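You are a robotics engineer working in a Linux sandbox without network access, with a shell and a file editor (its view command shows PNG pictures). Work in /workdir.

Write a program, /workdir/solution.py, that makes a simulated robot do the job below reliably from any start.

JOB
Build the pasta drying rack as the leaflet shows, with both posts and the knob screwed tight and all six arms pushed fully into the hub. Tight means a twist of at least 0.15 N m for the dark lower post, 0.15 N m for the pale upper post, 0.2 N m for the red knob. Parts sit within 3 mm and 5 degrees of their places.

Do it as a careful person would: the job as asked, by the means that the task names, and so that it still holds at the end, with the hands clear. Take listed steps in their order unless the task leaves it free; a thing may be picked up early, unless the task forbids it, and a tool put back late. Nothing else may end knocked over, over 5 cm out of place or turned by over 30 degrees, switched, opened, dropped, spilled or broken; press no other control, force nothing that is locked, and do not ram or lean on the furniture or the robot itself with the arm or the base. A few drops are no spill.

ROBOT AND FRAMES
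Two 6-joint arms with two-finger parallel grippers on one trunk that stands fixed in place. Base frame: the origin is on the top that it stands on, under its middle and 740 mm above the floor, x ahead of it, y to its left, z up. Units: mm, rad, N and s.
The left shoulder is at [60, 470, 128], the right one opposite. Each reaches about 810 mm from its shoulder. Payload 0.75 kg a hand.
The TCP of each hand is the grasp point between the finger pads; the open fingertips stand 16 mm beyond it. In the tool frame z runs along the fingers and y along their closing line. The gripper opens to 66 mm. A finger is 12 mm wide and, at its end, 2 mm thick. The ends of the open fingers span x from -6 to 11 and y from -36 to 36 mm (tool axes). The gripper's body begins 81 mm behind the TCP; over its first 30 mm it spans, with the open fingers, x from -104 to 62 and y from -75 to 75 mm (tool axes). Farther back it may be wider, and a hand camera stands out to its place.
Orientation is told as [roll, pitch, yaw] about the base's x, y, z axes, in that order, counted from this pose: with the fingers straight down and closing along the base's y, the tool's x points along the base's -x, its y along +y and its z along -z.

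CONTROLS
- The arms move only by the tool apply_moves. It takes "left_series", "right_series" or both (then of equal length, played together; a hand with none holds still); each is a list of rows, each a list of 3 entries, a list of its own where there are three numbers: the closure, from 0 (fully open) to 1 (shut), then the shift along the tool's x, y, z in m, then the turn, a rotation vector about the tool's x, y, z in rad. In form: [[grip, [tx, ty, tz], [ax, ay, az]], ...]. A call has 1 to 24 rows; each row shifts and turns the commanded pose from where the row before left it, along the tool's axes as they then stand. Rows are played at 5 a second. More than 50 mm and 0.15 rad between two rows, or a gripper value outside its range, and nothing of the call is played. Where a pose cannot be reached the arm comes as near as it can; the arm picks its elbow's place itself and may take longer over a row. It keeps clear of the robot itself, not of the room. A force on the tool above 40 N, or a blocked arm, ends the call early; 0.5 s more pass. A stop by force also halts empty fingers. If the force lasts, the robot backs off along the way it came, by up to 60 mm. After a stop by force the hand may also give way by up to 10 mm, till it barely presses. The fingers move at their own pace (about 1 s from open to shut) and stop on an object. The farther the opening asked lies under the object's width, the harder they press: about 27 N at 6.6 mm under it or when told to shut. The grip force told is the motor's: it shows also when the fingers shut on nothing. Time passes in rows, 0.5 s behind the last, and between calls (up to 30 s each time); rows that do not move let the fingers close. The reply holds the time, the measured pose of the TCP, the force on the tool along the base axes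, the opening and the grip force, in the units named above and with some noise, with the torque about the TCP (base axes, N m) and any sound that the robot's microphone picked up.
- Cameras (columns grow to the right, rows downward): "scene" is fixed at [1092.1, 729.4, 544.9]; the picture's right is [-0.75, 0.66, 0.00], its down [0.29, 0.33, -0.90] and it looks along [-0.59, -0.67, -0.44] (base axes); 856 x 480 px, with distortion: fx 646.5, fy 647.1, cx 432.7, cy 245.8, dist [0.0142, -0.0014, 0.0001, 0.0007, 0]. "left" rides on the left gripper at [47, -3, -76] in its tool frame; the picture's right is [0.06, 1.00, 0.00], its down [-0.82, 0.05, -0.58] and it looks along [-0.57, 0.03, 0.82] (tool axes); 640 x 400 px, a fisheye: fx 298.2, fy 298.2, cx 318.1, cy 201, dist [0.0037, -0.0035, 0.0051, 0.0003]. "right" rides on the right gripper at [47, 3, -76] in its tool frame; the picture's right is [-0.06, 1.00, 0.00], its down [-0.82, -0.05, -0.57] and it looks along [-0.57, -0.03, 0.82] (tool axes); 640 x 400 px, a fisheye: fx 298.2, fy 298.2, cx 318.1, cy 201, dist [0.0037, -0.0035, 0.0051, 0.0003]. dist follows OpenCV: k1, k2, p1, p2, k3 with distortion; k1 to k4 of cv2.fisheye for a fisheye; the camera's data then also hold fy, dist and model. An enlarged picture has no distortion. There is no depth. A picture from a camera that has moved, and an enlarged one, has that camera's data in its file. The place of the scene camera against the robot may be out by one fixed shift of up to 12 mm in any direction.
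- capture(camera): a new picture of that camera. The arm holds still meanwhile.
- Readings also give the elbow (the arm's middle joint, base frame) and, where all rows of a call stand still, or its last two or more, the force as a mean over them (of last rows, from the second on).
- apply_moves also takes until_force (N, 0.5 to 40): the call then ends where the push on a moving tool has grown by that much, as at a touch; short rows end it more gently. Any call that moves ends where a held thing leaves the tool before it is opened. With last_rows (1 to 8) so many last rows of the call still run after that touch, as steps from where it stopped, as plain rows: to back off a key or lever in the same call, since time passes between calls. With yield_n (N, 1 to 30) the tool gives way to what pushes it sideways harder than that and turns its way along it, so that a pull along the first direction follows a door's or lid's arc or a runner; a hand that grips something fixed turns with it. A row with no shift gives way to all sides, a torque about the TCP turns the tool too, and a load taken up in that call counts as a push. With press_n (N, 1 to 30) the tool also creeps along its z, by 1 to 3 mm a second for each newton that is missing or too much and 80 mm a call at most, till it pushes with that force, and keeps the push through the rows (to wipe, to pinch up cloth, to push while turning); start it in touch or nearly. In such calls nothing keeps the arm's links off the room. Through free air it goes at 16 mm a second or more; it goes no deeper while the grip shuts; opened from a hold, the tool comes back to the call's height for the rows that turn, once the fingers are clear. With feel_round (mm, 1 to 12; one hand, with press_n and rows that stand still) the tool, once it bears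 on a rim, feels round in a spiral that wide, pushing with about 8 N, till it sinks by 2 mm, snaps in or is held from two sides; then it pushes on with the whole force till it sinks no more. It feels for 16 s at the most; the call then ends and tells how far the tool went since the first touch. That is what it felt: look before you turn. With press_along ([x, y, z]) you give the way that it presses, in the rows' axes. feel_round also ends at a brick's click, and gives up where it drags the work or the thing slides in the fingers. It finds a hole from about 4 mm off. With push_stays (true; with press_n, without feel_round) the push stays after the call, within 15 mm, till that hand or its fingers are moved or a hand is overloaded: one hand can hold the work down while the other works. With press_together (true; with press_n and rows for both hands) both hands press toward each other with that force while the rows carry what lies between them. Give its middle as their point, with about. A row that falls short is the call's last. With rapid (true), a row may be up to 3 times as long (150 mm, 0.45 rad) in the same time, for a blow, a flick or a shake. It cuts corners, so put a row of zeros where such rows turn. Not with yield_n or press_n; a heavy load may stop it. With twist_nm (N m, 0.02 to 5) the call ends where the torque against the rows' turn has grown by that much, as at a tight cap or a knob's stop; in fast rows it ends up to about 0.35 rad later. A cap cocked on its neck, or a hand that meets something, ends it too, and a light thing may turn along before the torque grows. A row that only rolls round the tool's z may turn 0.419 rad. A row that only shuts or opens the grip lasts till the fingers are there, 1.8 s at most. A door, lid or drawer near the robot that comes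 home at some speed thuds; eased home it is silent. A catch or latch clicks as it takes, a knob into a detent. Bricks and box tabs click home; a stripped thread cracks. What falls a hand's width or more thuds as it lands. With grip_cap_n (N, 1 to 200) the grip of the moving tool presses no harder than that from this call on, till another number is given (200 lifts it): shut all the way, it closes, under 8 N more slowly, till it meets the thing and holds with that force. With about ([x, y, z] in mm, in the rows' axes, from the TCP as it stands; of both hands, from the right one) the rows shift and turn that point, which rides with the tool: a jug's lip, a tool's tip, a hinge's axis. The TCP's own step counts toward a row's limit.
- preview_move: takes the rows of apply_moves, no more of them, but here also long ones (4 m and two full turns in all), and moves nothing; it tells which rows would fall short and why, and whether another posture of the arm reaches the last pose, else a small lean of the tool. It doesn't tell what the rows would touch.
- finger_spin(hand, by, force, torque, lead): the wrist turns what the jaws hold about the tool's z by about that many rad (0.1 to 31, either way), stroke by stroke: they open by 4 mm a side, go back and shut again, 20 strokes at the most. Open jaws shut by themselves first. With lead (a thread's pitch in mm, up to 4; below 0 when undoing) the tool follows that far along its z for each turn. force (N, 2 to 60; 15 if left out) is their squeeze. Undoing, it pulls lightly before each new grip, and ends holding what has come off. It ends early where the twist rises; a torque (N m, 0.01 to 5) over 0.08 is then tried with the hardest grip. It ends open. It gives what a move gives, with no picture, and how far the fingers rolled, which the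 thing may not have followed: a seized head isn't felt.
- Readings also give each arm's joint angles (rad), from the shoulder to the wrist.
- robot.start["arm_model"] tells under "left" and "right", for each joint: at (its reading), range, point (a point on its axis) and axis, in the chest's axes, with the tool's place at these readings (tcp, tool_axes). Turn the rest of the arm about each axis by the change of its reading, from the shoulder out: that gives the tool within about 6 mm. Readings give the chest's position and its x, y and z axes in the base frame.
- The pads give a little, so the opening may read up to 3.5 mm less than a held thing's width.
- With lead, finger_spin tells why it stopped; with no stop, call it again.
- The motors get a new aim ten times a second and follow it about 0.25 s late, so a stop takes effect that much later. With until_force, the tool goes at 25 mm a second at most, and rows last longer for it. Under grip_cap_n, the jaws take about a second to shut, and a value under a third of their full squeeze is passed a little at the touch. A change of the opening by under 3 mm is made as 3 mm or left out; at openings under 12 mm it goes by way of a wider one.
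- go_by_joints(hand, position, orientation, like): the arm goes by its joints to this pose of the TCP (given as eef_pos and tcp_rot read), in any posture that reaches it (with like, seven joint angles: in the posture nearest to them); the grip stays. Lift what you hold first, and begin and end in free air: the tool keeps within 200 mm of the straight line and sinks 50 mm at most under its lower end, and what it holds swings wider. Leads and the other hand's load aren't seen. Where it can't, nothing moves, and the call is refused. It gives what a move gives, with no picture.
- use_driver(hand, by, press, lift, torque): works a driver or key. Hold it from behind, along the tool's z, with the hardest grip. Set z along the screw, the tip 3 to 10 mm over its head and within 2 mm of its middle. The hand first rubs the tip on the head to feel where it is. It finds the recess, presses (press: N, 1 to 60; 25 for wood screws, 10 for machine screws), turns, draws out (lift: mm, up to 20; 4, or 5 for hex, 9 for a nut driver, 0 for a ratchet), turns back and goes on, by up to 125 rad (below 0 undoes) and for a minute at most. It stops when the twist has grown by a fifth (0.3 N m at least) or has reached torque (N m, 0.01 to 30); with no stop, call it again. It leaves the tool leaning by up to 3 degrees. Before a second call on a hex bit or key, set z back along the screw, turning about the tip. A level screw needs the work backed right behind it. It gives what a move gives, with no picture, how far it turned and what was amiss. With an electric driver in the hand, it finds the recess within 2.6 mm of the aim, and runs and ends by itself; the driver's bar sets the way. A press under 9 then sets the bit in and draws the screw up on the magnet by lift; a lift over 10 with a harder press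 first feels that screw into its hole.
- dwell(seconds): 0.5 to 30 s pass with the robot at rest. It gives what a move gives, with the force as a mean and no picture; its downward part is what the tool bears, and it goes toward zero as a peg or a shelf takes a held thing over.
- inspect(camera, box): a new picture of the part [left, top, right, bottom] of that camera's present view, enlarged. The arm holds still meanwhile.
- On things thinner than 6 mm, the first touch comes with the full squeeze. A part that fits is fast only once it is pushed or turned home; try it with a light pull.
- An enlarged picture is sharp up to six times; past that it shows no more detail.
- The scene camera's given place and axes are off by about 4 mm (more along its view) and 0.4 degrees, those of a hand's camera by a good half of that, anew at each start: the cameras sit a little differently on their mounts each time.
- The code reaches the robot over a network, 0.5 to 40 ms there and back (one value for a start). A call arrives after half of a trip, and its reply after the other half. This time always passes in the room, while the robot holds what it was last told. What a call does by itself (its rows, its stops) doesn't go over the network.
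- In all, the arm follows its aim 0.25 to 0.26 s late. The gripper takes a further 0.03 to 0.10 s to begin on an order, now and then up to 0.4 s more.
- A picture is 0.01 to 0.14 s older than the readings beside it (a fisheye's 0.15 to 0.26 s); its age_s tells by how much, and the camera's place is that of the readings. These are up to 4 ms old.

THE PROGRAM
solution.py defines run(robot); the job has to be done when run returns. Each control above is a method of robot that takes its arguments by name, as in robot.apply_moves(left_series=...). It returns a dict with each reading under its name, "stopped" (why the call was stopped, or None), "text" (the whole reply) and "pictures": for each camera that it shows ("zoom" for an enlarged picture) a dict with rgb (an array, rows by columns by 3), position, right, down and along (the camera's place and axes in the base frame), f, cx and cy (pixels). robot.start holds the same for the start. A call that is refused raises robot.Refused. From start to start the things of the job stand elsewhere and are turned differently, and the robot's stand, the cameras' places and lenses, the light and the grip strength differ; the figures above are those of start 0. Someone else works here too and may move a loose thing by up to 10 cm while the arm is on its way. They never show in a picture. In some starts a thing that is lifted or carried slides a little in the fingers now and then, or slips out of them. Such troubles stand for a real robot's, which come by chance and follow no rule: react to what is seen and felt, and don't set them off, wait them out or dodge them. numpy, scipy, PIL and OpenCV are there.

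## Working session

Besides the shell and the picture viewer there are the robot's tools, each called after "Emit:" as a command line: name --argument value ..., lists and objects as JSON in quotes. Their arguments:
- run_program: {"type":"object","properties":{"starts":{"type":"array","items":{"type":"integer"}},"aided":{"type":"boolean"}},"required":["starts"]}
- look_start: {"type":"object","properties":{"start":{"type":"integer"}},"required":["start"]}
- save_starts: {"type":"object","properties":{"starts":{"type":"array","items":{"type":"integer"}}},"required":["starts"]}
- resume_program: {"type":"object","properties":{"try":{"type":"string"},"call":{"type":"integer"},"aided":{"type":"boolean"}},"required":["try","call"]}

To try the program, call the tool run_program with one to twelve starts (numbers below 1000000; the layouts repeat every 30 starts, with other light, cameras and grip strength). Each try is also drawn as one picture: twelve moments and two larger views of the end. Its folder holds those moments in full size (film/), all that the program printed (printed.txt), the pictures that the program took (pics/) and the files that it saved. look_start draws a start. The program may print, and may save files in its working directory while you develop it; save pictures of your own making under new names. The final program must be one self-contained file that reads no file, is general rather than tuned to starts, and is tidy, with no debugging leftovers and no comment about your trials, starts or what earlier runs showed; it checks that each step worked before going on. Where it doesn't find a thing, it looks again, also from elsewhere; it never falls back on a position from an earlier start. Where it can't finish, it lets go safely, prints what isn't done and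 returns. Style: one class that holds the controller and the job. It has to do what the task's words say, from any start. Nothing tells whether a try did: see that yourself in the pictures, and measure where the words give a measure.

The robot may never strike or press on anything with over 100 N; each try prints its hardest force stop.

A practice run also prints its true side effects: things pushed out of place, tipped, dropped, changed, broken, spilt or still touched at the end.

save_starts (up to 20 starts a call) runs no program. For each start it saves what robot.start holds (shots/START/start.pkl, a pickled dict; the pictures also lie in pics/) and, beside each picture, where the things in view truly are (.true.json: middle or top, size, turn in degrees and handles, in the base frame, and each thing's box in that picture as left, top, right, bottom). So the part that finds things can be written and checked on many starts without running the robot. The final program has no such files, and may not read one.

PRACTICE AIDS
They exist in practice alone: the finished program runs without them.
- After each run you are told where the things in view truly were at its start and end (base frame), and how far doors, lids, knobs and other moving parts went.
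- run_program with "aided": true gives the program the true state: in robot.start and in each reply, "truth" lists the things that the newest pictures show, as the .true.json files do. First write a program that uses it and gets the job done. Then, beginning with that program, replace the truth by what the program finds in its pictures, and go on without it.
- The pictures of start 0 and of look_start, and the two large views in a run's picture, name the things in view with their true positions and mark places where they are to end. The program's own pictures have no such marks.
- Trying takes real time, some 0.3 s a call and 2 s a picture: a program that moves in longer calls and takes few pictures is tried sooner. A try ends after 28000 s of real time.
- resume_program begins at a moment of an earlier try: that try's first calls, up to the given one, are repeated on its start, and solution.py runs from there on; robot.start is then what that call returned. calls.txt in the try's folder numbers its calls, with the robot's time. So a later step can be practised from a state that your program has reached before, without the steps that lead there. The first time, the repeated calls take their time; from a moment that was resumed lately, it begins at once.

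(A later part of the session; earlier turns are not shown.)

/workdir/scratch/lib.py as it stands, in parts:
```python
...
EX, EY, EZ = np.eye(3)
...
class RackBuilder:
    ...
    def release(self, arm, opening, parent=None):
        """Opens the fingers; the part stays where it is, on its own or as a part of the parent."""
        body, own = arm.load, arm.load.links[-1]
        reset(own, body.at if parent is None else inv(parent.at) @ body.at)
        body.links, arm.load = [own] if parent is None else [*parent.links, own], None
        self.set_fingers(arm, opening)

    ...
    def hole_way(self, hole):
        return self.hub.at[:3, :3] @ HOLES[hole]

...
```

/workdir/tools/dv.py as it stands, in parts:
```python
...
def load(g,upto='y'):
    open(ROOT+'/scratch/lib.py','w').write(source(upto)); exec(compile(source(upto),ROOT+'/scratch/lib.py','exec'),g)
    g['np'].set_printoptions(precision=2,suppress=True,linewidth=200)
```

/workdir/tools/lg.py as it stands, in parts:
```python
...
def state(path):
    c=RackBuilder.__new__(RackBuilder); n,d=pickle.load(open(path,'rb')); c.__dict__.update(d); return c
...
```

Emit:
run_program --starts '[1,2,4,5,6,7,12,13,15,18]' --aided true

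```text
start 1: the program ran to its end; ended at 196 s after 120 calls; force stops 0; side effects: none; picture: runs/024_start1/film.png
truly, at the start (base frame, mm): marble foot middle [526.0, 14.0, 19.0], turned -2.0 degrees; six-sided hub middle [459.0, -306.0, 23.0], turned 88.0 degrees; wooden arm middle [516.0, 255.0, 23.0], turned 90.0 degrees; wooden arm middle [539.0, -353.0, 23.0], turned 88.0 degrees; wooden arm middle [566.0, 255.0, 23.0], turned 90.0 degrees; wooden arm middle [589.0, -355.0, 23.0], turned 88.0 degrees; wooden arm middle [616.0, 255.0, 23.0], turned 90.0 degrees; wooden arm middle [639.0, -356.0, 23.0], turned 88.0 degrees; dark lower post middle [451.0, -405.0, 62.0], turned 88.0 degrees; pale upper post middle [461.0, 330.0, 19.0], turned 100.0 degrees; red knob middle [361.0, 340.0, 17.0], turned 3.0 degrees; pasta drying rack leaflet middle [218.0, 9.0, 133.0], turned 84.0 degrees; blue parts tray middle [520.0, 255.0, 12.0], turned 90.0 degrees; blue parts tray middle [543.0, -353.0, 12.0], turned 88.0 degrees
truly, at the end (base frame, mm): marble foot middle [425.0, -5.0, 19.0], turned 8.0 degrees; six-sided hub middle [459.0, -306.0, 23.0], turned 88.0 degrees; wooden arm middle [516.0, 255.0, 23.0], turned 90.0 degrees; wooden arm middle [539.0, -353.0, 23.0], turned 88.0 degrees; wooden arm middle [566.0, 255.0, 23.0], turned 90.0 degrees; wooden arm middle [589.0, -355.0, 23.0], turned 88.0 degrees; wooden arm middle [616.0, 255.0, 23.0], turned 90.0 degrees; wooden arm middle [639.0, -356.0, 23.0], turned 88.0 degrees; dark lower post middle [425.0, -5.0, 86.0], turned 80.0 degrees; pale upper post middle [461.0, 330.0, 19.0], turned 100.0 degrees; red knob middle [361.0, 340.0, 17.0], turned 3.0 degrees; blue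 parts tray middle [543.0, -353.0, 12.0], turned 88.0 degrees; blue parts tray middle [520.0, 255.0, 12.0], turned 90.0 degrees
n screw_tight
    self.travel(arm, self.solved(arm, backed(tools()[0], 12)))
                     ~~~~~~~~~~~^^^^^^^^^^^^^^^^^^^^^^^^^^^^^
  File "solution.py", line 1175, in solved
    raise RuntimeError(f"the {arm.name} arm cannot reach its goal")
RuntimeError: the right arm cannot reach its goal

start 2: the program ran to its end; ended at 2118 s after 1261 calls; force stops 2, the hardest at 40 N; side effects: none; picture: runs/024_start2/film.png
truly, at the start (base frame, mm): marble foot middle [539.0, 67.0, 19.0], turned -55.0 degrees; six-sided hub middle [434.0, -219.0, 23.0], turned 75.0 degrees; wooden arm middle [506.0, 387.0, 23.0], turned 88.0 degrees; wooden arm middle [501.0, -283.0, 23.0], turned 75.0 degrees; wooden arm middle [556.0, 385.0, 23.0], turned 88.0 degrees; wooden arm middle [550.0, -296.0, 23.0], turned 75.0 degrees; wooden arm middle [606.0, 384.0, 23.0], turned 88.0 degrees; wooden arm middle [598.0, -309.0, 23.0], turned 75.0 degrees; dark lower post middle [404.0, -315.0, 62.0], turned 75.0 degrees; pale upper post middle [677.0, 430.0, 15.0], turned 74.0 degrees; red knob middle [676.0, 314.0, 17.0], turned -86.0 degrees; blue parts tray middle [510.0, 387.0, 12.0], turned 88.0 degrees; pasta drying rack leaflet middle [190.0, 112.0, 133.0], turned 89.0 degrees; blue parts tray middle [505.0, -284.0, 12.0], turned 75.0 degrees
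truly, at the end (base frame, mm): marble foot middle [444.0, 19.0, 19.0], turned -176.0 degrees; six-sided hub middle [443.0, 18.0, 232.0], turned 111.0 degrees; wooden arm middle [497.0, 80.0, 230.0], turned -132.0 degrees; wooden arm middle [385.0, 33.0, 30.0], turned -99.0 degrees; wooden arm middle [526.0, 6.0, 223.0], turned 172.0 degrees; wooden arm middle [385.0, -46.0, 222.0], turned 47.0 degrees; wooden arm middle [666.0, 322.0, 23.0], turned 87.0 degrees; wooden arm middle [484.0, -64.0, 230.0], turned 118.0 degrees; dark lower post middle [444.0, 19.0, 81.0], turned 61.0 degrees; pale upper post middle [444.0, 19.0, 193.0], turned -149.0 degrees; red knob middle [444.0, 19.0, 267.0], turned 169.0 degrees; blue parts tray middle [505.0, -285.0, 12.0], turned 76.0 degrees; blue parts tray middle [572.0, 327.0, 12.0], turned 87.0 degrees; pasta drying rack leaflet middle [190.0, 112.0, 133.0], turned 89.0 degrees
truly, parts that move: brown carton back bottom flap turns from 90 (shut) to 0 (open) degrees: 0 at the start, 0 to 0 on the way, 0 at the end; brown carton right bottom flap turns from 90 (shut) to 0 (open) degrees: -0 at the start, -0 to -0 on the way, -0 at the end; brown carton front bottom flap turns from 90 (shut) to 0 (open) degrees: 0 at the start, 0 to 0 on the way, 0 at the end; brown carton left bottom flap turns from 90 (shut) to 0 (open) degrees: 0 at the start, 0 to 0 on the way, 0 at the end

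start 4: the program ran to its end; ended at 442 s after 236 calls; force stops 0; side effects: secapastas high is still touched; picture: runs/024_start4/film.png
truly, at the start (base frame, mm): marble foot middle [474.0, -37.0, 19.0], turned 23.0 degrees; six-sided hub middle [479.0, -295.0, 23.0], turned 76.0 degrees; wooden arm middle [507.0, 284.0, 23.0], turned 99.0 degrees; wooden arm middle [548.0, -358.0, 23.0], turned 76.0 degrees; wooden arm middle [556.0, 292.0, 23.0], turned 99.0 degrees; wooden arm middle [596.0, -369.0, 23.0], turned 76.0 degrees; wooden arm middle [605.0, 300.0, 23.0], turned 99.0 degrees; wooden arm middle [645.0, -381.0, 23.0], turned 76.0 degrees; dark lower post middle [451.0, -391.0, 62.0], turned 76.0 degrees; pale upper post middle [335.0, 314.0, 17.0], turned 119.0 degrees; red knob middle [450.0, 347.0, 22.0], turned 39.0 degrees; blue parts tray middle [510.0, 285.0, 12.0], turned 99.0 degrees; pasta drying rack leaflet middle [239.0, -33.0, 133.0], turned 91.0 degrees; blue parts tray middle [551.0, -358.0, 12.0], turned 76.0 degrees
truly, at the end (base frame, mm): marble foot middle [443.0, -1.0, 19.0], turned 29.0 degrees; six-sided hub middle [479.0, -295.0, 23.0], turned 76.0 degrees; wooden arm middle [507.0, 284.0, 23.0], turned 99.0 degrees; wooden arm middle [548.0, -358.0, 23.0], turned 76.0 degrees; wooden arm middle [556.0, 292.0, 23.0], turned 99.0 degrees; wooden arm middle [596.0, -369.0, 23.0], turned 76.0 degrees; wooden arm middle [605.0, 300.0, 23.0], turned 99.0 degrees; wooden arm middle [645.0, -381.0, 23.0], turned 76.0 degrees; dark lower post middle [443.0, -1.0, 81.0], turned 58.0 degrees; pale upper post middle [442.0, -6.0, 213.0], turned 4.0 degrees; red knob middle [450.0, 347.0, 22.0],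 turned 39.0 degrees; pasta drying rack leaflet middle [239.0, -33.0, 133.0], turned 91.0 degrees; blue parts tray middle [510.0, 285.0, 12.0], turned 99.0 degrees; blue parts tray middle [551.0, -358.0, 12.0], turned 76.0 degrees; brown carton back wall middle [428.0, 35.0, -239.0], turned to 178.0 degrees (shut 90.0, open 0.0); brown carton back bottom flap middle [519.0, 35.0, -239.0], turned to 0.0 degrees (shut 90.0, open 0.0)
truly, parts that move: brown carton back wall turns from 90 (shut) to 0 (open) degrees: 178 at the start, 178 to 178 on the way, 178 at the end; brown carton back bottom flap turns from 90 (shut) to 0 (open) degrees: 0 at the start, 0 to 0 on the way, 0 at the end; brown carton front bottom flap turns from 90 (shut) to 0 (open) degrees: 0 at the start, 0 to 0 on the way, 0 at the end; brown carton left wall turns from 90 (shut) to 0 (open) degrees: 2 at the start, 2 to 2 on the way, 2 at the end; brown carton left bottom flap turns from 90 (shut) to 0 (open) degrees: 0 at the start, 0 to 0 on the way, 0 at the end; brown carton right wall turns from 90 (shut) to 0 (open) degrees: 2 at the start, 2 to 2 on the way, 2 at the end; brown carton right bottom flap turns from 90 (shut) to 0 (open) degrees: -0 at the start, -0 to -0 on the way, -0 at the end
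~~~^^^^^^^^^^^^^^^^^^^^^^^^^^^^^^^^^^^^^^^^^^^^^^^^^^^^^^^^^^^^^^^^^^
  File "solution.py", line 1810, in set_on_stud
    look()
    ~~~~^^
  File "solution.py", line 1805, in look
    raise RuntimeError(f"the {name} is not seen over its stud")
RuntimeError: the upper post is not seen over its stud

start 5: the program ran to its end; ended at 1197 s after 606 calls; force stops 0; side effects: secapastas arm is still touched; secapastas arm is still touched; picture: runs/024_start5/film.png
truly, at the start (base frame, mm): marble foot middle [557.0, 98.0, 19.0], turned -72.0 degrees; six-sided hub middle [422.0, -227.0, 23.0], turned 98.0 degrees; wooden arm middle [492.0, 369.0, 23.0], turned 89.0 degrees; wooden arm middle [509.0, -259.0, 23.0], turned 98.0 degrees; wooden arm middle [542.0, 368.0, 23.0], turned 89.0 degrees; wooden arm middle [558.0, -252.0, 23.0], turned 98.0 degrees; wooden arm middle [592.0, 367.0, 23.0], turned 89.0 degrees; wooden arm middle [608.0, -245.0, 23.0], turned 98.0 degrees; dark lower post middle [432.0, -326.0, 62.0], turned 98.0 degrees; pale upper post middle [680.0, 333.0, 15.0], turned 76.0 degrees; red knob middle [386.0, 348.0, 22.0], turned -131.0 degrees; pasta drying rack leaflet middle [214.0, 163.0, 133.0], turned 95.0 degrees; blue parts tray middle [496.0, 369.0, 12.0], turned 89.0 degrees; blue parts tray middle [513.0, -259.0, 12.0], turned 98.0 degrees
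truly, at the end (base frame, mm): marble foot middle [401.0, 59.0, 19.0], turned -161.0 degrees; six-sided hub middle [401.0, 59.0, 232.0], turned -133.0 degrees; wooden arm middle [374.0, 149.0, 228.0], turned 107.0 degrees; wooden arm middle [433.0, -51.0, 226.0], turned -73.0 degrees; wooden arm middle [542.0, 368.0, 23.0], turned 89.0 degrees; wooden arm middle [558.0, -252.0, 23.0], turned 98.0 degrees; wooden arm middle [592.0, 367.0, 23.0], turned 89.0 degrees; wooden arm middle [608.0, -245.0, 23.0], turned 98.0 degrees; dark lower post middle [401.0, 59.0, 81.0], turned 141.0 degrees; pale upper post middle [401.0, 59.0, 193.0], turned 55.0 degrees; red knob middle [401.0, 59.0, 267.0], turned -83.0 degrees; pasta drying rack leaflet middle [210.0, 165.0, 133.0], turned 95.0 degrees; blue parts tray middle [513.0, -259.0, 12.0], turned 98.0 degrees; blue parts tray middle [496.0, 369.0, 12.0], turned 89.0 degrees
27, in main
    tools=[c.present(a,hole) for a,hole in zip(c.arms,holes)]; w=c.hole_way(h)
           ~~~~~~~~~^^^^^^^^
  File "solution.py", line 1980, in present
    raise RuntimeError("the hub or the wooden arm before it is not seen")
RuntimeError: the hub or the wooden arm before it is not seen

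start 6: the program ran to its end; ended at 399 s after 214 calls; force stops 0; side effects: none; picture: runs/024_start6/film.png
truly, at the start (base frame, mm): marble foot middle [495.0, -66.0, 19.0], turned -79.0 degrees; six-sided hub middle [464.0, -289.0, 23.0], turned 64.0 degrees; wooden arm middle [533.0, 260.0, 23.0], turned 93.0 degrees; wooden arm middle [518.0, -364.0, 23.0], turned 64.0 degrees; wooden arm middle [583.0, 262.0, 23.0], turned 93.0 degrees; wooden arm middle [563.0, -386.0, 23.0], turned 64.0 degrees; wooden arm middle [633.0, 265.0, 23.0], turned 93.0 degrees; wooden arm middle [608.0, -408.0, 23.0], turned 64.0 degrees; dark lower post middle [416.0, -377.0, 62.0], turned 64.0 degrees; pale upper post middle [425.0, 234.0, 20.0], turned -71.0 degrees; red knob middle [364.0, 336.0, 17.0], turned -90.0 degrees; pasta drying rack leaflet middle [198.0, -113.0, 133.0], turned 84.0 degrees; blue parts tray middle [537.0, 260.0, 12.0], turned 93.0 degrees; blue parts tray middle [521.0, -366.0, 12.0], turned 64.0 degrees
truly, at the end (base frame, mm): marble foot middle [411.0, -84.0, 19.0], turned -165.0 degrees; six-sided hub middle [464.0, -289.0, 23.0], turned 64.0 degrees; wooden arm middle [533.0, 260.0, 23.0], turned 93.0 degrees; wooden arm middle [517.0, -364.0, 23.0], turned 64.0 degrees; wooden arm middle [583.0, 262.0, 23.0], turned 93.0 degrees; wooden arm middle [563.0, -386.0, 23.0], turned 64.0 degrees; wooden arm middle [633.0, 265.0, 23.0], turned 93.0 degrees; wooden arm middle [608.0, -408.0, 23.0], turned 64.0 degrees; dark lower post middle [411.0, -84.0, 81.0], turned -61.0 degrees; pale upper post middle [411.0, -84.0, 198.0], turned 79.0 degrees; red knob middle [364.0, 336.0, 17.0], turned -90.0 degrees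; blue parts tray middle [521.0, -366.0, 12.0], turned 64.0 degrees; blue parts tray middle [537.0, 260.0, 12.0], turned 93.0 degrees; pasta drying rack leaflet middle [198.0, -113.0, 133.0], turned 84.0 degrees
n screw_tight
    self.travel(arm, self.solved(arm, backed(tools()[0], 12)))
                     ~~~~~~~~~~~^^^^^^^^^^^^^^^^^^^^^^^^^^^^^
  File "solution.py", line 1175, in solved
    raise RuntimeError(f"the {arm.name} arm cannot reach its goal")
RuntimeError: the right arm cannot reach its goal

start 7: the program ran to its end; ended at 217 s after 115 calls; force stops 0; side effects: none; picture: runs/024_start7/film.png
truly, at the start (base frame, mm): marble foot middle [624.0, -35.0, 19.0], turned -90.0 degrees; six-sided hub middle [435.0, -315.0, 23.0], turned 73.0 degrees; wooden arm middle [494.0, 297.0, 23.0], turned 98.0 degrees; wooden arm middle [499.0, -383.0, 23.0], turned 73.0 degrees; wooden arm middle [544.0, 304.0, 23.0], turned 98.0 degrees; wooden arm middle [546.0, -397.0, 23.0], turned 73.0 degrees; wooden arm middle [593.0, 311.0, 23.0], turned 98.0 degrees; wooden arm middle [594.0, -412.0, 23.0], turned 73.0 degrees; dark lower post middle [400.0, -410.0, 62.0], turned 73.0 degrees; pale upper post middle [379.0, 346.0, 74.0], turned 71.0 degrees; red knob middle [385.0, 236.0, 22.0], turned -154.0 degrees; blue parts tray middle [498.0, 298.0, 12.0], turned 98.0 degrees; pasta drying rack leaflet middle [198.0, -139.0, 133.0], turned 97.0 degrees; blue parts tray middle [502.0, -384.0, 12.0], turned 73.0 degrees
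truly, at the end (base frame, mm): marble foot middle [474.0, 1.0, 19.0], turned -74.0 degrees; six-sided hub middle [435.0, -315.0, 23.0], turned 73.0 degrees; wooden arm middle [494.0, 297.0, 23.0], turned 98.0 degrees; wooden arm middle [499.0, -383.0, 23.0], turned 73.0 degrees; wooden arm middle [544.0, 304.0, 23.0], turned 98.0 degrees; wooden arm middle [546.0, -397.0, 23.0], turned 73.0 degrees; wooden arm middle [593.0, 311.0, 23.0], turned 98.0 degrees; wooden arm middle [594.0, -412.0, 23.0], turned 73.0 degrees; dark lower post middle [400.0, -410.0, 62.0], turned 73.0 degrees; pale upper post middle [379.0, 346.0, 74.0], turned 71.0 degrees; red knob middle [385.0, 236.0, 22.0], turned -154.0 degrees; pasta drying rack leaflet middle [198.0, -139.0, 133.0], turned 97.0 degrees; blue parts tray middle [498.0, 298.0, 12.0], turned 98.0 degrees; blue parts tray middle [502.0, -384.0, 12.0], turned 73.0 degrees
)
    ~~~~~~~~~~^^^^^^^^^^^^^^^^^^^^^^^^^^^^^^^^^^
  File "solution.py", line 1685, in lower
    self.slide(arm, tool, stride)
    ~~~~~~~~~~^^^^^^^^^^^^^^^^^^^
  File "solution.py", line 1203, in slide
    raise RuntimeError(f"the {arm.name} arm was stopped")
RuntimeError: the left arm was stopped

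start 12: the program ran to its end; ended at 663 s after 340 calls; force stops 0; side effects: secapastas foot is still touched; secapastas leaflet is still touched; picture: runs/024_start12/film.png
truly, at the start (base frame, mm): marble foot middle [517.0, 56.0, 19.0], turned -103.0 degrees; six-sided hub middle [482.0, -208.0, 23.0], turned 96.0 degrees; wooden arm middle [527.0, 349.0, 23.0], turned 81.0 degrees; wooden arm middle [568.0, -245.0, 23.0], turned 96.0 degrees; wooden arm middle [576.0, 341.0, 23.0], turned 81.0 degrees; wooden arm middle [618.0, -239.0, 23.0], turned 96.0 degrees; wooden arm middle [626.0, 332.0, 23.0], turned 81.0 degrees; wooden arm middle [667.0, -234.0, 23.0], turned 96.0 degrees; dark lower post middle [488.0, -308.0, 62.0], turned 96.0 degrees; pale upper post middle [481.0, 406.0, 20.0], turned -143.0 degrees; red knob middle [459.0, 312.0, 22.0], turned 66.0 degrees; pasta drying rack leaflet middle [211.0, -63.0, 133.0], turned 98.0 degrees; blue parts tray middle [531.0, 348.0, 12.0], turned 81.0 degrees; blue parts tray middle [572.0, -244.0, 12.0], turned 96.0 degrees
truly, at the end (base frame, mm): marble foot middle [452.0, 7.0, 19.0], turned -126.0 degrees; six-sided hub middle [482.0, -208.0, 23.0], turned 96.0 degrees; wooden arm middle [526.0, 349.0, 23.0], turned 81.0 degrees; wooden arm middle [568.0, -245.0, 23.0], turned 96.0 degrees; wooden arm middle [576.0, 341.0, 23.0], turned 81.0 degrees; wooden arm middle [618.0, -239.0, 23.0], turned 96.0 degrees; wooden arm middle [625.0, 333.0, 23.0], turned 81.0 degrees; wooden arm middle [667.0, -234.0, 23.0], turned 96.0 degrees; dark lower post middle [452.0, 7.0, 81.0], turned 40.0 degrees; pale upper post middle [452.0, 7.0, 197.0], turned -118.0 degrees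; red knob middle [458.0, 312.0, 22.0], turned 66.0 degrees; pasta drying rack leaflet middle [191.0, -106.0, 133.0], turned 102.0 degrees; blue parts tray middle [572.0, -244.0, 12.0], turned 96.0 degrees; blue parts tray middle [530.0, 348.0, 12.0], turned 81.0 degrees
 reply = getattr(self.robot, name)(**arguments)
    return self._answer()
           ~~~~~~~~~~~~^^
Refused: row 1 steps farther than a row can; nothing moved

start 13: the program ran to its end; ended at 168 s after 105 calls; force stops 0; side effects: none; picture: runs/024_start13/film.png
truly, at the start (base frame, mm): marble foot middle [483.0, 112.0, 19.0], turned 170.0 degrees; six-sided hub middle [458.0, -209.0, 23.0], turned 97.0 degrees; wooden arm middle [512.0, 359.0, 23.0], turned 91.0 degrees; wooden arm middle [544.0, -244.0, 23.0], turned 97.0 degrees; wooden arm middle [562.0, 360.0, 23.0], turned 91.0 degrees; wooden arm middle [594.0, -239.0, 23.0], turned 97.0 degrees; wooden arm middle [612.0, 360.0, 23.0], turned 91.0 degrees; wooden arm middle [644.0, -233.0, 23.0], turned 97.0 degrees; dark lower post middle [465.0, -309.0, 62.0], turned 97.0 degrees; pale upper post middle [433.0, 446.0, 74.0], turned 72.0 degrees; red knob middle [300.0, 396.0, 17.0], turned 81.0 degrees; pasta drying rack leaflet middle [174.0, 121.0, 133.0], turned 89.0 degrees; blue parts tray middle [516.0, 359.0, 12.0], turned 91.0 degrees; blue parts tray middle [548.0, -244.0, 12.0], turned 97.0 degrees
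truly, at the end (base frame, mm): marble foot middle [402.0, 39.0, 19.0], turned 145.0 degrees; six-sided hub middle [458.0, -209.0, 23.0], turned 97.0 degrees; wooden arm middle [512.0, 359.0, 23.0], turned 91.0 degrees; wooden arm middle [544.0, -244.0, 23.0], turned 97.0 degrees; wooden arm middle [562.0, 360.0, 23.0], turned 91.0 degrees; wooden arm middle [594.0, -239.0, 23.0], turned 97.0 degrees; wooden arm middle [612.0, 360.0, 23.0], turned 91.0 degrees; wooden arm middle [644.0, -233.0, 23.0], turned 97.0 degrees; dark lower post middle [402.0, 39.0, 86.0], turned 28.0 degrees; pale upper post middle [433.0, 446.0, 74.0], turned 72.0 degrees; red knob middle [300.0, 396.0, 17.0], turned 81.0 degrees; blue parts tray middle [516.0, 359.0, 12.0], turned 91.0 degrees; pasta drying rack leaflet middle [174.0, 121.0, 133.0], turned 89.0 degrees
truly, parts that move: brown carton back bottom flap turns from 90 (shut) to 0 (open) degrees: 0 at the start, 0 to 0 on the way, 0 at the end; brown carton right bottom flap turns from 90 (shut) to 0 (open) degrees: -0 at the start, -0 to -0 on the way, -0 at the end; brown carton front bottom flap turns from 90 (shut) to 0 (open) degrees: 0 at the start, 0 to 0 on the way, 0 at the end; brown carton left bottom flap turns from 90 (shut) to 0 (open) degrees: 0 at the start, 0 to 0 on the way, 0 at the end
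n screw_tight
    self.travel(arm, self.solved(arm, backed(tools()[0], 12)))
                     ~~~~~~~~~~~^^^^^^^^^^^^^^^^^^^^^^^^^^^^^
  File "solution.py", line 1175, in solved
    raise RuntimeError(f"the {arm.name} arm cannot reach its goal")
RuntimeError: the right arm cannot reach its goal

start 15: the program ran to its end; ended at 380 s after 193 calls; force stops 0; side effects: none; picture: runs/024_start15/film.png
truly, at the start (base frame, mm): marble foot middle [396.0, -67.0, 19.0], turned -178.0 degrees; six-sided hub middle [428.0, -303.0, 23.0], turned 78.0 degrees; wooden arm middle [504.0, 207.0, 23.0], turned 103.0 degrees; wooden arm middle [498.0, -364.0, 23.0], turned 78.0 degrees; wooden arm middle [553.0, 218.0, 23.0], turned 103.0 degrees; wooden arm middle [546.0, -374.0, 23.0], turned 78.0 degrees; wooden arm middle [602.0, 230.0, 23.0], turned 103.0 degrees; wooden arm middle [595.0, -384.0, 23.0], turned 78.0 degrees; dark lower post middle [402.0, -399.0, 62.0], turned 78.0 degrees; pale upper post middle [408.0, 275.0, 20.0], turned 7.0 degrees; red knob middle [301.0, 235.0, 17.0], turned -145.0 degrees; pasta drying rack leaflet middle [185.0, -38.0, 133.0], turned 93.0 degrees; blue parts tray middle [508.0, 207.0, 12.0], turned 103.0 degrees; blue parts tray middle [501.0, -364.0, 12.0], turned 78.0 degrees; red tape gun middle [378.0, 265.0, -221.0], turned -180.0 degrees
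truly, at the end (base frame, mm): marble foot middle [389.0, -63.0, 19.0], turned -55.0 degrees; six-sided hub middle [428.0, -303.0, 23.0], turned 78.0 degrees; wooden arm middle [504.0, 207.0, 23.0], turned 103.0 degrees; wooden arm middle [498.0, -364.0, 23.0], turned 78.0 degrees; wooden arm middle [553.0, 218.0, 23.0], turned 103.0 degrees; wooden arm middle [546.0, -374.0, 23.0], turned 78.0 degrees; wooden arm middle [602.0, 230.0, 23.0], turned 103.0 degrees; wooden arm middle [595.0, -384.0, 23.0], turned 78.0 degrees; dark lower post middle [389.0, -63.0, 81.0], turned -130.0 degrees; pale upper post middle [389.0, -63.0, 198.0], turned 74.0 degrees; red knob middle [301.0, 235.0, 17.0], turned -145.0 degrees; blue parts tray middle [501.0, -364.0, 12.0], turned 78.0 degrees
truly, parts that move: brown carton back wall turns from 90 (shut) to 0 (open) degrees: 178 at the start, 178 to 178 on the way, 178 at the end; brown carton left wall turns from 90 (shut) to 0 (open) degrees: 2 at the start, 2 to 2 on the way, 2 at the end; brown carton front bottom flap turns from 90 (shut) to 0 (open) degrees: 0 at the start, 0 to 0 on the way, 0 at the end; brown carton right wall turns from 90 (shut) to 0 (open) degrees: 2 at the start, 2 to 2 on the way, 2 at the end; brown carton right bottom flap turns from 90 (shut) to 0 (open) degrees: -0 at the start, -0 to -0 on the way, -0 at the end; brown carton back bottom flap turns from 90 (shut) to 0 (open) degrees: 0 at the start, 0 to 0 on the way, 0 at the end
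n screw_tight
    self.travel(arm, self.solved(arm, backed(tools()[0], 12)))
                     ~~~~~~~~~~~^^^^^^^^^^^^^^^^^^^^^^^^^^^^^
  File "solution.py", line 1175, in solved
    raise RuntimeError(f"the {arm.name} arm cannot reach its goal")
RuntimeError: the right arm cannot reach its goal

start 18: the program ran to its end; ended at 182 s after 103 calls; force stops 0; side effects: none; picture: runs/024_start18/film.png
truly, at the start (base frame, mm): marble foot middle [492.0, 48.0, 19.0], turned -143.0 degrees; six-sided hub middle [360.0, -277.0, 23.0], turned 101.0 degrees; wooden arm middle [447.0, 295.0, 23.0], turned 86.0 degrees; wooden arm middle [448.0, -305.0, 23.0], turned 101.0 degrees; wooden arm middle [496.0, 292.0, 23.0], turned 86.0 degrees; wooden arm middle [497.0, -295.0, 23.0], turned 101.0 degrees; wooden arm middle [546.0, 289.0, 23.0], turned 86.0 degrees; wooden arm middle [546.0, -285.0, 23.0], turned 101.0 degrees; dark lower post middle [375.0, -376.0, 62.0], turned 101.0 degrees; pale upper post middle [395.0, 282.0, 20.0], turned -107.0 degrees; red knob middle [630.0, 348.0, 17.0], turned -70.0 degrees; pasta drying rack leaflet middle [163.0, 45.0, 133.0], turned 88.0 degrees; blue parts tray middle [450.0, 295.0, 12.0], turned 86.0 degrees; blue parts tray middle [452.0, -304.0, 12.0], turned 101.0 degrees
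truly, at the end (base frame, mm): marble foot middle [386.0, -6.0, 19.0], turned -134.0 degrees; six-sided hub middle [360.0, -278.0, 23.0], turned 102.0 degrees; wooden arm middle [447.0, 295.0, 23.0], turned 86.0 degrees; wooden arm middle [448.0, -305.0, 23.0], turned 102.0 degrees; wooden arm middle [496.0, 292.0, 23.0], turned 86.0 degrees; wooden arm middle [497.0, -295.0, 23.0], turned 102.0 degrees; wooden arm middle [546.0, 289.0, 23.0], turned 86.0 degrees; wooden arm middle [546.0, -286.0, 23.0], turned 102.0 degrees; dark lower post middle [386.0, -6.0, 86.0], turned -161.0 degrees; pale upper post middle [395.0, 282.0, 20.0], turned -107.0 degrees; red knob middle [630.0, 348.0, 17.0], turned -70.0 degrees; blue parts tray middle [452.0, -305.0, 12.0], turned 102.0 degrees; blue parts tray middle [450.0, 295.0, 12.0], turned 86.0 degrees
n screw_tight
    self.travel(arm, self.solved(arm, backed(tools()[0], 12)))
                     ~~~~~~~~~~~^^^^^^^^^^^^^^^^^^^^^^^^^^^^^
  File "solution.py", line 1175, in solved
    raise RuntimeError(f"the {arm.name} arm cannot reach its goal")
RuntimeError: the right arm cannot reach its goal
```

```bash
cd /workdir
grep -E "ROUND|PUSH|TRUTH|TURNED|mouth|STOP|TEXT|TROUBLE|END" runs/024_start2/log.txt | sed 's/np.float64//g; s/np.int64//g; s/ True / T /; s/hub \[[^]]*\] //; s/\.0\b//g' | cut -c1-200 | head -52
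```

```text
[177]   STOP stopped in row 11 (left hand): the held thing left the tool; the commanded pose is now the measured one
[177] TROUBLE mount the left arm was stopped on its way Traceback (most recent call last):
[220] TROUBLE screw_tight the left arm finds no free way Traceback (most recent call last):
[357]   STOP stopped in row 9 (left hand): the force on the tool passed its limit at 40 N (the readings are from after the stop); the commanded pose is now the measured one
[357] TROUBLE mount the left arm was stopped Traceback (most recent call last):
[513] ROUND 0 (-1, -1) (5, 2) 87.77 ('hub', ([426, 45, 232], -153, 0, [214, 250]), [], 'low', [])
[552] TROUBLE get_it the wooden arm cannot be picked up Traceback (most recent call last):
[600] TROUBLE get_it the wooden arm cannot be picked up 
[623] TROUBLE get_it the wooden arm cannot be picked up 
[645] TROUBLE get_it the wooden arm cannot be picked up 
[666] TROUBLE get_it the wooden arm cannot be picked up 
[714] mouth left T [-0.77 -0.63  2.08]
[729] mouth left T [-0.22 -0.35  5.81]
[744] mouth right T [ 0.31 -0.32  3.7 ]
[748] PUSH 2.00 T yaw 87.6 depth [(7), (5.3)] ang [-0.6  0. ] [0.6 0.2] F [1.1, 1.7] hands [107.6, 108.2]
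[752] PUSH 1.00 T yaw 87.6 depth [(7.3), (6.6)] ang [-0.4  0.1] [0.1 0.5] F [0.7, 0.2] hands [107.1, 107.2]
[755]   TEXT ['heard: thud']
[766] PUSH released T yaw 87.7 depth [(7.6), (115.7)] ang [-0.7 -7.6] [ -3.4 -17. ] F [-1.1, 1.5] hands [118.4, 120.3]
[768] TRUTH ('hub', ([426, 45, 232], -153, 0, [214, 250]), [('r 92.2 az 86', 219, [201, 236])], 'low', [])
[780] PUSH 3 T yaw 88.2 depth [(13.8), (110.6)] ang [ 2.5 -8. ] [ -0.5 -14.3] F [1, -1.1] hands [165.8, 49.2]
[784] PUSH 6 T yaw 88.2 depth [(11.8), (111.2)] ang [ 3.  -5.7] [  0.4 -14.8] F [2.2, 0.7] hands [161.3, 46]
[791] PUSH 9 False yaw 87.9 depth [(9.9), (116)] ang [ 2.5 -4.3] [ 2.3 -2.7] F [5.9, 0.3] hands [158.8, 38.2]
[798] PUSH 12 T yaw 87.9 depth [(31.3), (118.5)] ang [-1.3 -3.2] [6.  7.5] F [11.9, 5.7] hands [158, 37]
[802] PUSH 15 T yaw 87.9 depth [(25.6), (114)] ang [-1.  -3.5] [5.3 8.3] F [14.4, 11] hands [158.4, 36.5]
[809] PUSH 18 T yaw 88.2 depth [(20.4), (114.2)] ang [-4.8 -2.6] [1.1 6.5] F [16.9, 14.6] hands [157.8, 36.4]
[810]   STOP stopped in row 3 (right hand): the force on the tool passed its limit at 40 N (the readings are from after the stop); the commanded pose is now the measured one
[821] PUSH after T yaw 87.9 depth [(18.1), (114.3)] ang [-2.5 -3.2] [-2.2  3.1] F [-0.1, -0.6] hands [173.8, 48.8]
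[823] TRUTH ('hub', ([427, 45, 232], -153, 0, [214, 250]), [('r 81.3 az 85', 224, [212, 236])], 'low', [])
[842] TURNED False 57.28 [456.06  52.45 213.47] ('hub', ([457, 51, 232], 176, 0, [214, 250]), [('r 82.4 az 54', 231, [218, 244])], 'low', []) [([456, 52, 19], -111, 0, [0, 37])] [([456, 51, 267], -126
[848] ROUND 1 (1, 1) (0, 3) 116.94 ('hub', ([457, 51, 232], 177, 0, [214, 250]), [('r 83.2 az 55', 223, [211, 236])], 'low', [])
[909] mouth left T [-0.13 -0.32  5.84]
[922] mouth right T [ 0.07 -0.47  5.31]
[926] PUSH 2.00 T yaw 117.1 depth [(6), (8.8)] ang [0.3 0.9] [0.3 0.6] F [2.2, 1] hands [102, 103.1]
[930] PUSH 1.00 T yaw 117.1 depth [(6), (10.3)] ang [0.1 0.8] [0.3 0.6] F [1.8, 1.4] hands [102.1, 101.5]
[941] PUSH released T yaw 117.2 depth [(6.1), (9.1)] ang [0.3 0.8] [ 4.7 -5.9] F [-0.3, -0.6] hands [110.6, 114.7]
[943] TRUTH ('hub', ([457, 51, 232], 176, 0, [214, 250]), [('r 93.9 az 117', 228, [220, 236]), ('r 83.8 az 54', 223, [211, 236]), ('r 90 az -60', 220, [206, 235])], 'low', [])
[962] PUSH 3 T yaw 117 depth [(6), (6.7)] ang [-2.8  1.1] [-2.1 -1.7] F [7.9, 4.1] hands [171.1, 167.6]
[966] PUSH 6 T yaw 117 depth [(8.1), (6)] ang [-2.4 -0.4] [-4.  -1.1] F [10.5, 6.4] hands [170.6, 167.7]
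[970] PUSH 9 T yaw 116.9 depth [(6.7), (5)] ang [-1.9 -0.7] [-5.2 -1.1] F [13.3, 8.8] hands [170.6, 167.5]
[974] PUSH 12 T yaw 117 depth [(7.2), (5.5)] ang [-2.1 -0.8] [-4.8 -0.7] F [17.7, 11.3] hands [169.9, 167.8]
[978] PUSH 15 T yaw 117.1 depth [(9.3), (6.1)] ang [-2.2 -0.5] [-4.7  0.7] F [19.1, 14.1] hands [167.5, 167.4]
[982] PUSH 18 T yaw 117 depth [(14.1), (5.5)] ang [-1.7  0.1] [-5.4  0.9] F [17.5, 16.9] hands [163, 167.5]
[986] PUSH 21 T yaw 117 depth [(18.3), (5.5)] ang [-1.2  0.3] [-5.4  1.4] F [20.6, 20] hands [158.5, 167.3]
[990] PUSH 24 T yaw 116.4 depth [(18.8), (7.7)] ang [-0.5 -0.3] [-5.1  1.4] F [25.6, 22] hands [158.3, 164.9]
[994] PUSH 27 T yaw 115.2 depth [(18.6), (7.8)] ang [-1.8 -0.4] [-3.9  1.3] F [32.5, 23.9] hands [158.3, 165.1]
[998] PUSH 30 T yaw 114.2 depth [(18.3), (9.2)] ang [-0.  -0.8] [-0.9  2. ] F [34.7, 27.2] hands [158.3, 164.9]
[1002] PUSH 20 T yaw 113.7 depth [(17.9), (8.8)] ang [ 1.2 -0.9] [-1.4  1.5] F [30.8, 19.2] hands [158.1, 164.8]
[1006] PUSH 10 T yaw 114.4 depth [(18.4), (8.9)] ang [ 2.8 -1.9] [-2.1  1.6] F [20.5, 9.2] hands [158.3, 164.7]
[1010] PUSH 2 T yaw 115 depth [(18.5), (9)] ang [ 3.4 -2.2] [-2.4  1.6] F [11.3, 2.7] hands [158.6, 164.4]
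[1021] PUSH after T yaw 115.1 depth [(17.9), (13)] ang [ 3.6 -3.1] [2.3 3.9] F [0.9, -0.6] hands [169.8, 177.3]
[1023] TRUTH ('hub', ([462, 45, 232], 174, 0, [214, 250]), [('r 81.8 az 117', 224, [214, 235]), ('r 82.6 az 52', 223, [211, 236]), ('r 87.7 az -64', 231, [219, 243])], 'low', [])
[1041] TURNED False 51.97 [444.    18.95 214.37] ('hub', ([444, 16, 232], 111, 0, [214, 250]), [('r 82.2 az 49', 231, [220, 241]), ('r 83.5 az -11', 223, [211, 236]), ('r 87 az -133', 222, [209, 235])
```

```bash
cd /workdir; grep -E "ROUND|PUSH|TRUTH|TURNED|mouth|STOP|TEXT|TROUBLE|END" runs/024_start2/log.txt | sed 's/np.float64//g; s/np.int64//g; s/ True / T /; s/hub \[[^]]*\] //; s/\.0\b//g; s/[()]//g' | cut -c1-260 | tail -n +53; ls runs/024_start2/look_* | tr '\n' ' ' | sed 's/runs.024_start2.look_//g; s/.jpg//g' | cut -c1-900
```

```text
[1046] ROUND 2 -1, 1 1, 4 111.87 'hub', [444, 16, 232], 111, 0, [214, 250], ['r 82.2 az 49', 231, [220, 241], 'r 83.5 az -11', 223, [211, 236], 'r 87 az -133', 222, [209, 235]], 'low', []
[1103] mouth left T [-0.25  0.43  4.05]
[1117] mouth right T [-0.38  0.29  4.03]
[1121] PUSH 2.00 T yaw 111.4 depth [7.3, 5.9] ang [0.2 0.8] [-0.8  0.7] F [1.3, 0.6] hands [107.4, 104.8]
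[1125] PUSH 1.00 T yaw 111.6 depth [8.1, 5.7] ang [0.1 0.3] [-1.   0.7] F [1.4, 0.7] hands [106.3, 104.7]
[1127]   TEXT ['heard: thud']
[1136] PUSH released T yaw 111.7 depth [11.5, 6] ang [11.6  0.5] [-0.6  0.9] F [1.7, -0.9] hands [118, 116.6]
[1138] TRUTH 'hub', [444, 16, 232], 111, 0, [214, 250], ['r 82.2 az 49', 230, [220, 241], 'r 83.5 az -11', 223, [210, 236], 'r 87 az -133', 222, [209, 235], 'r 92.7 az -70', 229, [220, 237]], 'low', []
[1157] PUSH 3 False yaw 111.7 depth [11.4, 8.8] ang [11.6  0.3] [3.1 0.3] F [-1.4, 2.9] hands [159.8, 171.4]
[1164] PUSH 6 T yaw 111.5 depth [79.4, 2.9] ang [ -3.3 -23.1] [ 1.4 -0.9] F [1.1, 4.5] hands [153.6, 171.8]
[1168] PUSH 9 T yaw 111.9 depth [80.1, 9] ang [ -4.4 -24.3] [ 1.8 -1.1] F [1.6, 5.7] hands [141.7, 170.3]
[1175] PUSH 12 T yaw 113.3 depth [114.7, 2.4] ang [-10.4 -30.5] [-10.   -4.4] F [1.1, 5] hands [122.7, 169.1]
[1182] PUSH 15 False yaw 113.3 depth [114.8, 2.4] ang [-10.3 -30.6] [-10.   -4.4] F [1.4, 6.8] hands [91.1, 173.9]
[1189] PUSH 18 False yaw 107.2 depth [114.8, 2.4] ang [-10.5 -30.6] [-10.   -4.4] F [1.6, 7.9] hands [61.2, 172.9]
[1196] PUSH 21 False yaw 107.2 depth [114.8, 2.4] ang [-10.5 -30.6] [-10.   -4.4] F [8.2, 13.5] hands [49.5, 160.2]
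[1203] PUSH 24 False yaw 107.2 depth [114.8, 2.4] ang [-10.5 -30.6] [-10.   -4.4] F [19.5, 24.5] hands [42.5, 167.3]
[1210] PUSH 27 False yaw 107.2 depth [114.8, 2.4] ang [-10.5 -30.6] [-10.   -4.4] F [22.2, 27.8] hands [36.2, 173.4]
[1217] PUSH 30 False yaw 107.2 depth [114.8, 2.4] ang [-10.3 -31. ] [-10.   -3.9] F [22, 31.8] hands [38.1, 171.4]
[1224] PUSH 20 False yaw 89.2 depth [114.8, 7.3] ang [-11.  -31.1] [23.7 -9.2] F [16.7, 20.5] hands [45.6, 163]
[1231] PUSH 10 False yaw 81.5 depth [114.8, 9.5] ang [-11.3 -31.6] [29.7 -7.8] F [10.7, 9.6] hands [42.4, 166.5]
[1238] PUSH 2 False yaw 80.2 depth [114.8, 8.9] ang [-11.4 -32.3] [29.5 -5.6] F [0.2, 2.7] hands [42, 167.8]
[1255] PUSH after False yaw 80.2 depth [114.8, 8.9] ang [-11.7 -32.1] [29.6 -5.4] F [-1, 3.4] hands [86.9, 161.5]
[1257] TRUTH 'hub', [443, 19, 232], 111, 0, [214, 250], ['r 82.2 az 49', 230, [220, 240], 'r 83.9 az -8', 223, [211, 236], 'r 87.1 az -132', 222, [209, 235], 'r 92.1 az -63', 227, [220, 234]], 'low', []
[1261] END 'hub', [443, 18, 232], 111, 0, [214, 250], ['r 82.2 az 49', 230, [220, 240], 'r 83.9 az -8', 223, [210, 236], 'r 86.4 az -132', 222, [209, 235], 'r 91.7 az -63', 230, [220, 240]], 'low', []
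0511 0514 0519 0521 0529 0531 0536 0543 0555 0566 0575 0577 0589 0594 0603 0608 0610 0621 0623 0630 0632 0637 0639 0664 0666 0671 0677 0684 0687 0689 0695 0700 0704 0709 0714 0717 0722 0729 0733 0739 0744 0748 0752 0760 0763 0766 0773 0780 0784 0788 0791 0795 0798 0802 0806 0809 0818 0821 0835 0838 0846 0849 0851 0853 0855 0857 0859 0865 0867 0872 0874 0876 0884 0892 0896 0905 0909 0913 0918 0922 0926 0930 0938 0941 0948 0962 0966 0970 0974 0978 0982 0986 0990 0994 0998 1002 1006 1010 1018 1021 1034 1037 1044 1047 1053 1059 1066 1069 1071 1079 1086 1090 1093 1103 1107 1112 1117 1121 1125 1133 1136 1143 1146 1154 1157 1161 1164 1168 1172 1175 1179 1182 1186 1189 1193 1196 1200 1203 1207 1210 1214 1217 1221 1224 1228 1231 1235 1238 1246 1249 1252 1255 
```

```bash
cd /workdir
python3 - <<'E'
import json,sys
for t in json.load(open('shots/2/pics/000_scene.true.json'))['things']:
    if 'arm' in t['name'] or 'hub' in t['name']: print({k:v for k,v in t.items() if k!='box'})
E
cat tools/lg.py; cat > scratch/r1.py <<'E'
exec(open('tools/lg.py').read())
for run,ns in (('024_start2',(0,1,2)),):
  for n in ns:
    c=state(f'runs/{run}/state_pinch{n}.pkl')
    for h,d in list(c.spokes.items())[-2:]:
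        w=c.hole_way(h); t=np.cross(EZ,w); x=d.at[:3,0]
        print(n,h,[i for i,b in enumerate(c.dowels) if b is d],'z out %.0f'%(d.at[:3,2]@w),'roll %.0f'%np.degrees(np.arctan2(x@t,x[2])))
E
python3 scratch/r1.py; grep -E "grasp arm|other end|transfer" runs/024_start2/log.txt | sed 's/np.float64//g; s/np.int64//g; s/array//g; s/[()]//g' | uniq -f1 | cut -c1-110
```

```text
{'name': 'six-sided hub', 'centre': [434.0, -219.0, 23.0], 'size': [60.0, 69.0, 36.0], 'yaw': 75.0, 'tilt': 0, 'foot_top_z': [5.0, 41.0]}
{'name': 'wooden arm', 'centre': [506.0, 387.0, 23.0], 'size': [140.0, 12.0, 12.0], 'yaw': 88.0, 'tilt': 11, 'foot_top_z': [16.0, 30.0]}
{'name': 'wooden arm', 'centre': [501.0, -283.0, 23.0], 'size': [140.0, 12.0, 12.0], 'yaw': 75.0, 'tilt': 11, 'foot_top_z': [16.0, 30.0]}
{'name': 'wooden arm', 'centre': [556.0, 385.0, 23.0], 'size': [140.0, 12.0, 12.0], 'yaw': 88.0, 'tilt': 11, 'foot_top_z': [16.0, 30.0]}
{'name': 'wooden arm', 'centre': [550.0, -296.0, 23.0], 'size': [140.0, 12.0, 12.0], 'yaw': 75.0, 'tilt': 11, 'foot_top_z': [16.0, 30.0]}
{'name': 'wooden arm', 'centre': [606.0, 384.0, 23.0], 'size': [140.0, 12.0, 12.0], 'yaw': 88.0, 'tilt': 11, 'foot_top_z': [16.0, 30.0]}
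{'name': 'wooden arm', 'centre': [598.0, -309.0, 23.0], 'size': [140.0, 12.0, 12.0], 'yaw': 75.0, 'tilt': 11, 'foot_top_z': [16.0, 30.0]}
import sys,time,copy; sys.path.insert(0,'/workdir/tools'); import dv; dv.load(globals()); exec(open('tools/draw.py').read()); exec(open('tools/fake.py').read())
def state(path):
    c=RackBuilder.__new__(RackBuilder); n,d=pickle.load(open(path,'rb')); c.__dict__.update(d); return c
def log(run): return pickle.load(open(f'runs/{run}/log.pkl','rb'))
0 5 [0] z out -1 roll 30
0 2 [3] z out 1 roll -31
1 0 [1] z out -1 roll 8
1 3 [4] z out -1 roll -46
2 1 [2] z out 1 roll 8
2 4 [5] z out -1 roll -30
[517] grasp arm None
[517] transfer 'left', 2.1, 110, [400., 200.,   6.], [-0.93, -0.37,  0.  ]
[521] grasp arm None
[521] transfer None
[524] grasp arm None
[524] transfer None
[527] grasp arm None
[527] transfer 'left', 2.1, 110, [400., 200.,   6.], [-0.93, -0.37,  0.  ]
[531] grasp arm None
[531] transfer None
[534] grasp arm 'left', 2.2, 12, 24.0, 70, [-10.16,  -0.  ,  18.29], [-0.08,  0.25, -0.96]
[558] grasp arm None
[558] transfer None
[561] grasp arm None
[561] transfer None
[564] grasp arm 'left', 2.2, 12, 24.0, 70, [-10.16,   0.  ,  15.79], [-0.09,  0.13, -0.99]
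[581] grasp arm None
[581] transfer None
[584] grasp arm None
[584] transfer None
[587] grasp arm 'left', 2.2, 12, 24.0, 70, [-10.16,   0.  ,  18.29], [-0.08,  0.25, -0.97]
[606] grasp arm None
[606] transfer 'left', 2.3, 110, [400., 200.,   6.], [-0.93, -0.37,  0.  ]
[610] grasp arm None
[610] transfer None
[613] grasp arm None
[613] transfer None
[616] grasp arm None
[616] transfer None
[619] grasp arm None
[619] transfer 'left', 2.1, 110, [400., 200.,   6.], [-0.93, -0.37,  0.  ]
[623] grasp arm None
[623] transfer None
[628] grasp arm None
[628] transfer 'left', 2.1, 110, [400., 200.,   6.], [-0.93, -0.37,  0.  ]
[632] grasp arm None
[632] transfer None
[635] grasp arm None
[635] transfer 'left', 2.1, 110, [400., 200.,   6.], [-0.93, -0.37,  0.  ]
[639] grasp arm None
[639] transfer None
[642] grasp arm None
[642] transfer None
[645] grasp arm None
[645] transfer None
[650] grasp arm None
[650] transfer None
[653] grasp arm None
[653] transfer None
[656] grasp arm None
[656] transfer None
[659] grasp arm None
[659] transfer None
[662] grasp arm None
[662] transfer 'left', 2.2, 110, [400., 200.,   6.], [-0.93, -0.37,  0.  ]
[666] grasp arm None
[666] transfer None
[666] other end
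[669] grasp arm 'left', 2.5, 12, 36.0, 110, [-10.16,   0.  ,  18.29], [-0.32, -0.26, -0.91]
[687] grasp arm 'right', 1.0, 12, 36.0, 70, [-10.16,  -0.  ,   5.79], [-0.34,  0.  , -0.94]
[849] grasp arm 'left', 1.8, 12, 24.0, 110, [-10.16,  -0.  ,  15.79], [-0.27, -0.13, -0.95]
[855] grasp arm 'left', 1.0, 12, 36.0, 110, [-10.16,  -0.  ,   5.79], [-0.28,  0.  , -0.96]
[874] grasp arm 'right', 0.8, 12, 36.0, 110, [-10.16,  -0.  ,   5.79], [-0.34,  0.  , -0.94]
[1050] grasp arm 'left', 2.5, 12, 36.0, 70, [-10.16,  -0.  ,  18.29], [-0.33,  0.13, -0.93]
[1069] grasp arm 'right', 0.8, 12, 36.0, 110, [-10.16,  -0.  ,   5.79], [-0.34,  0.  , -0.94]
```

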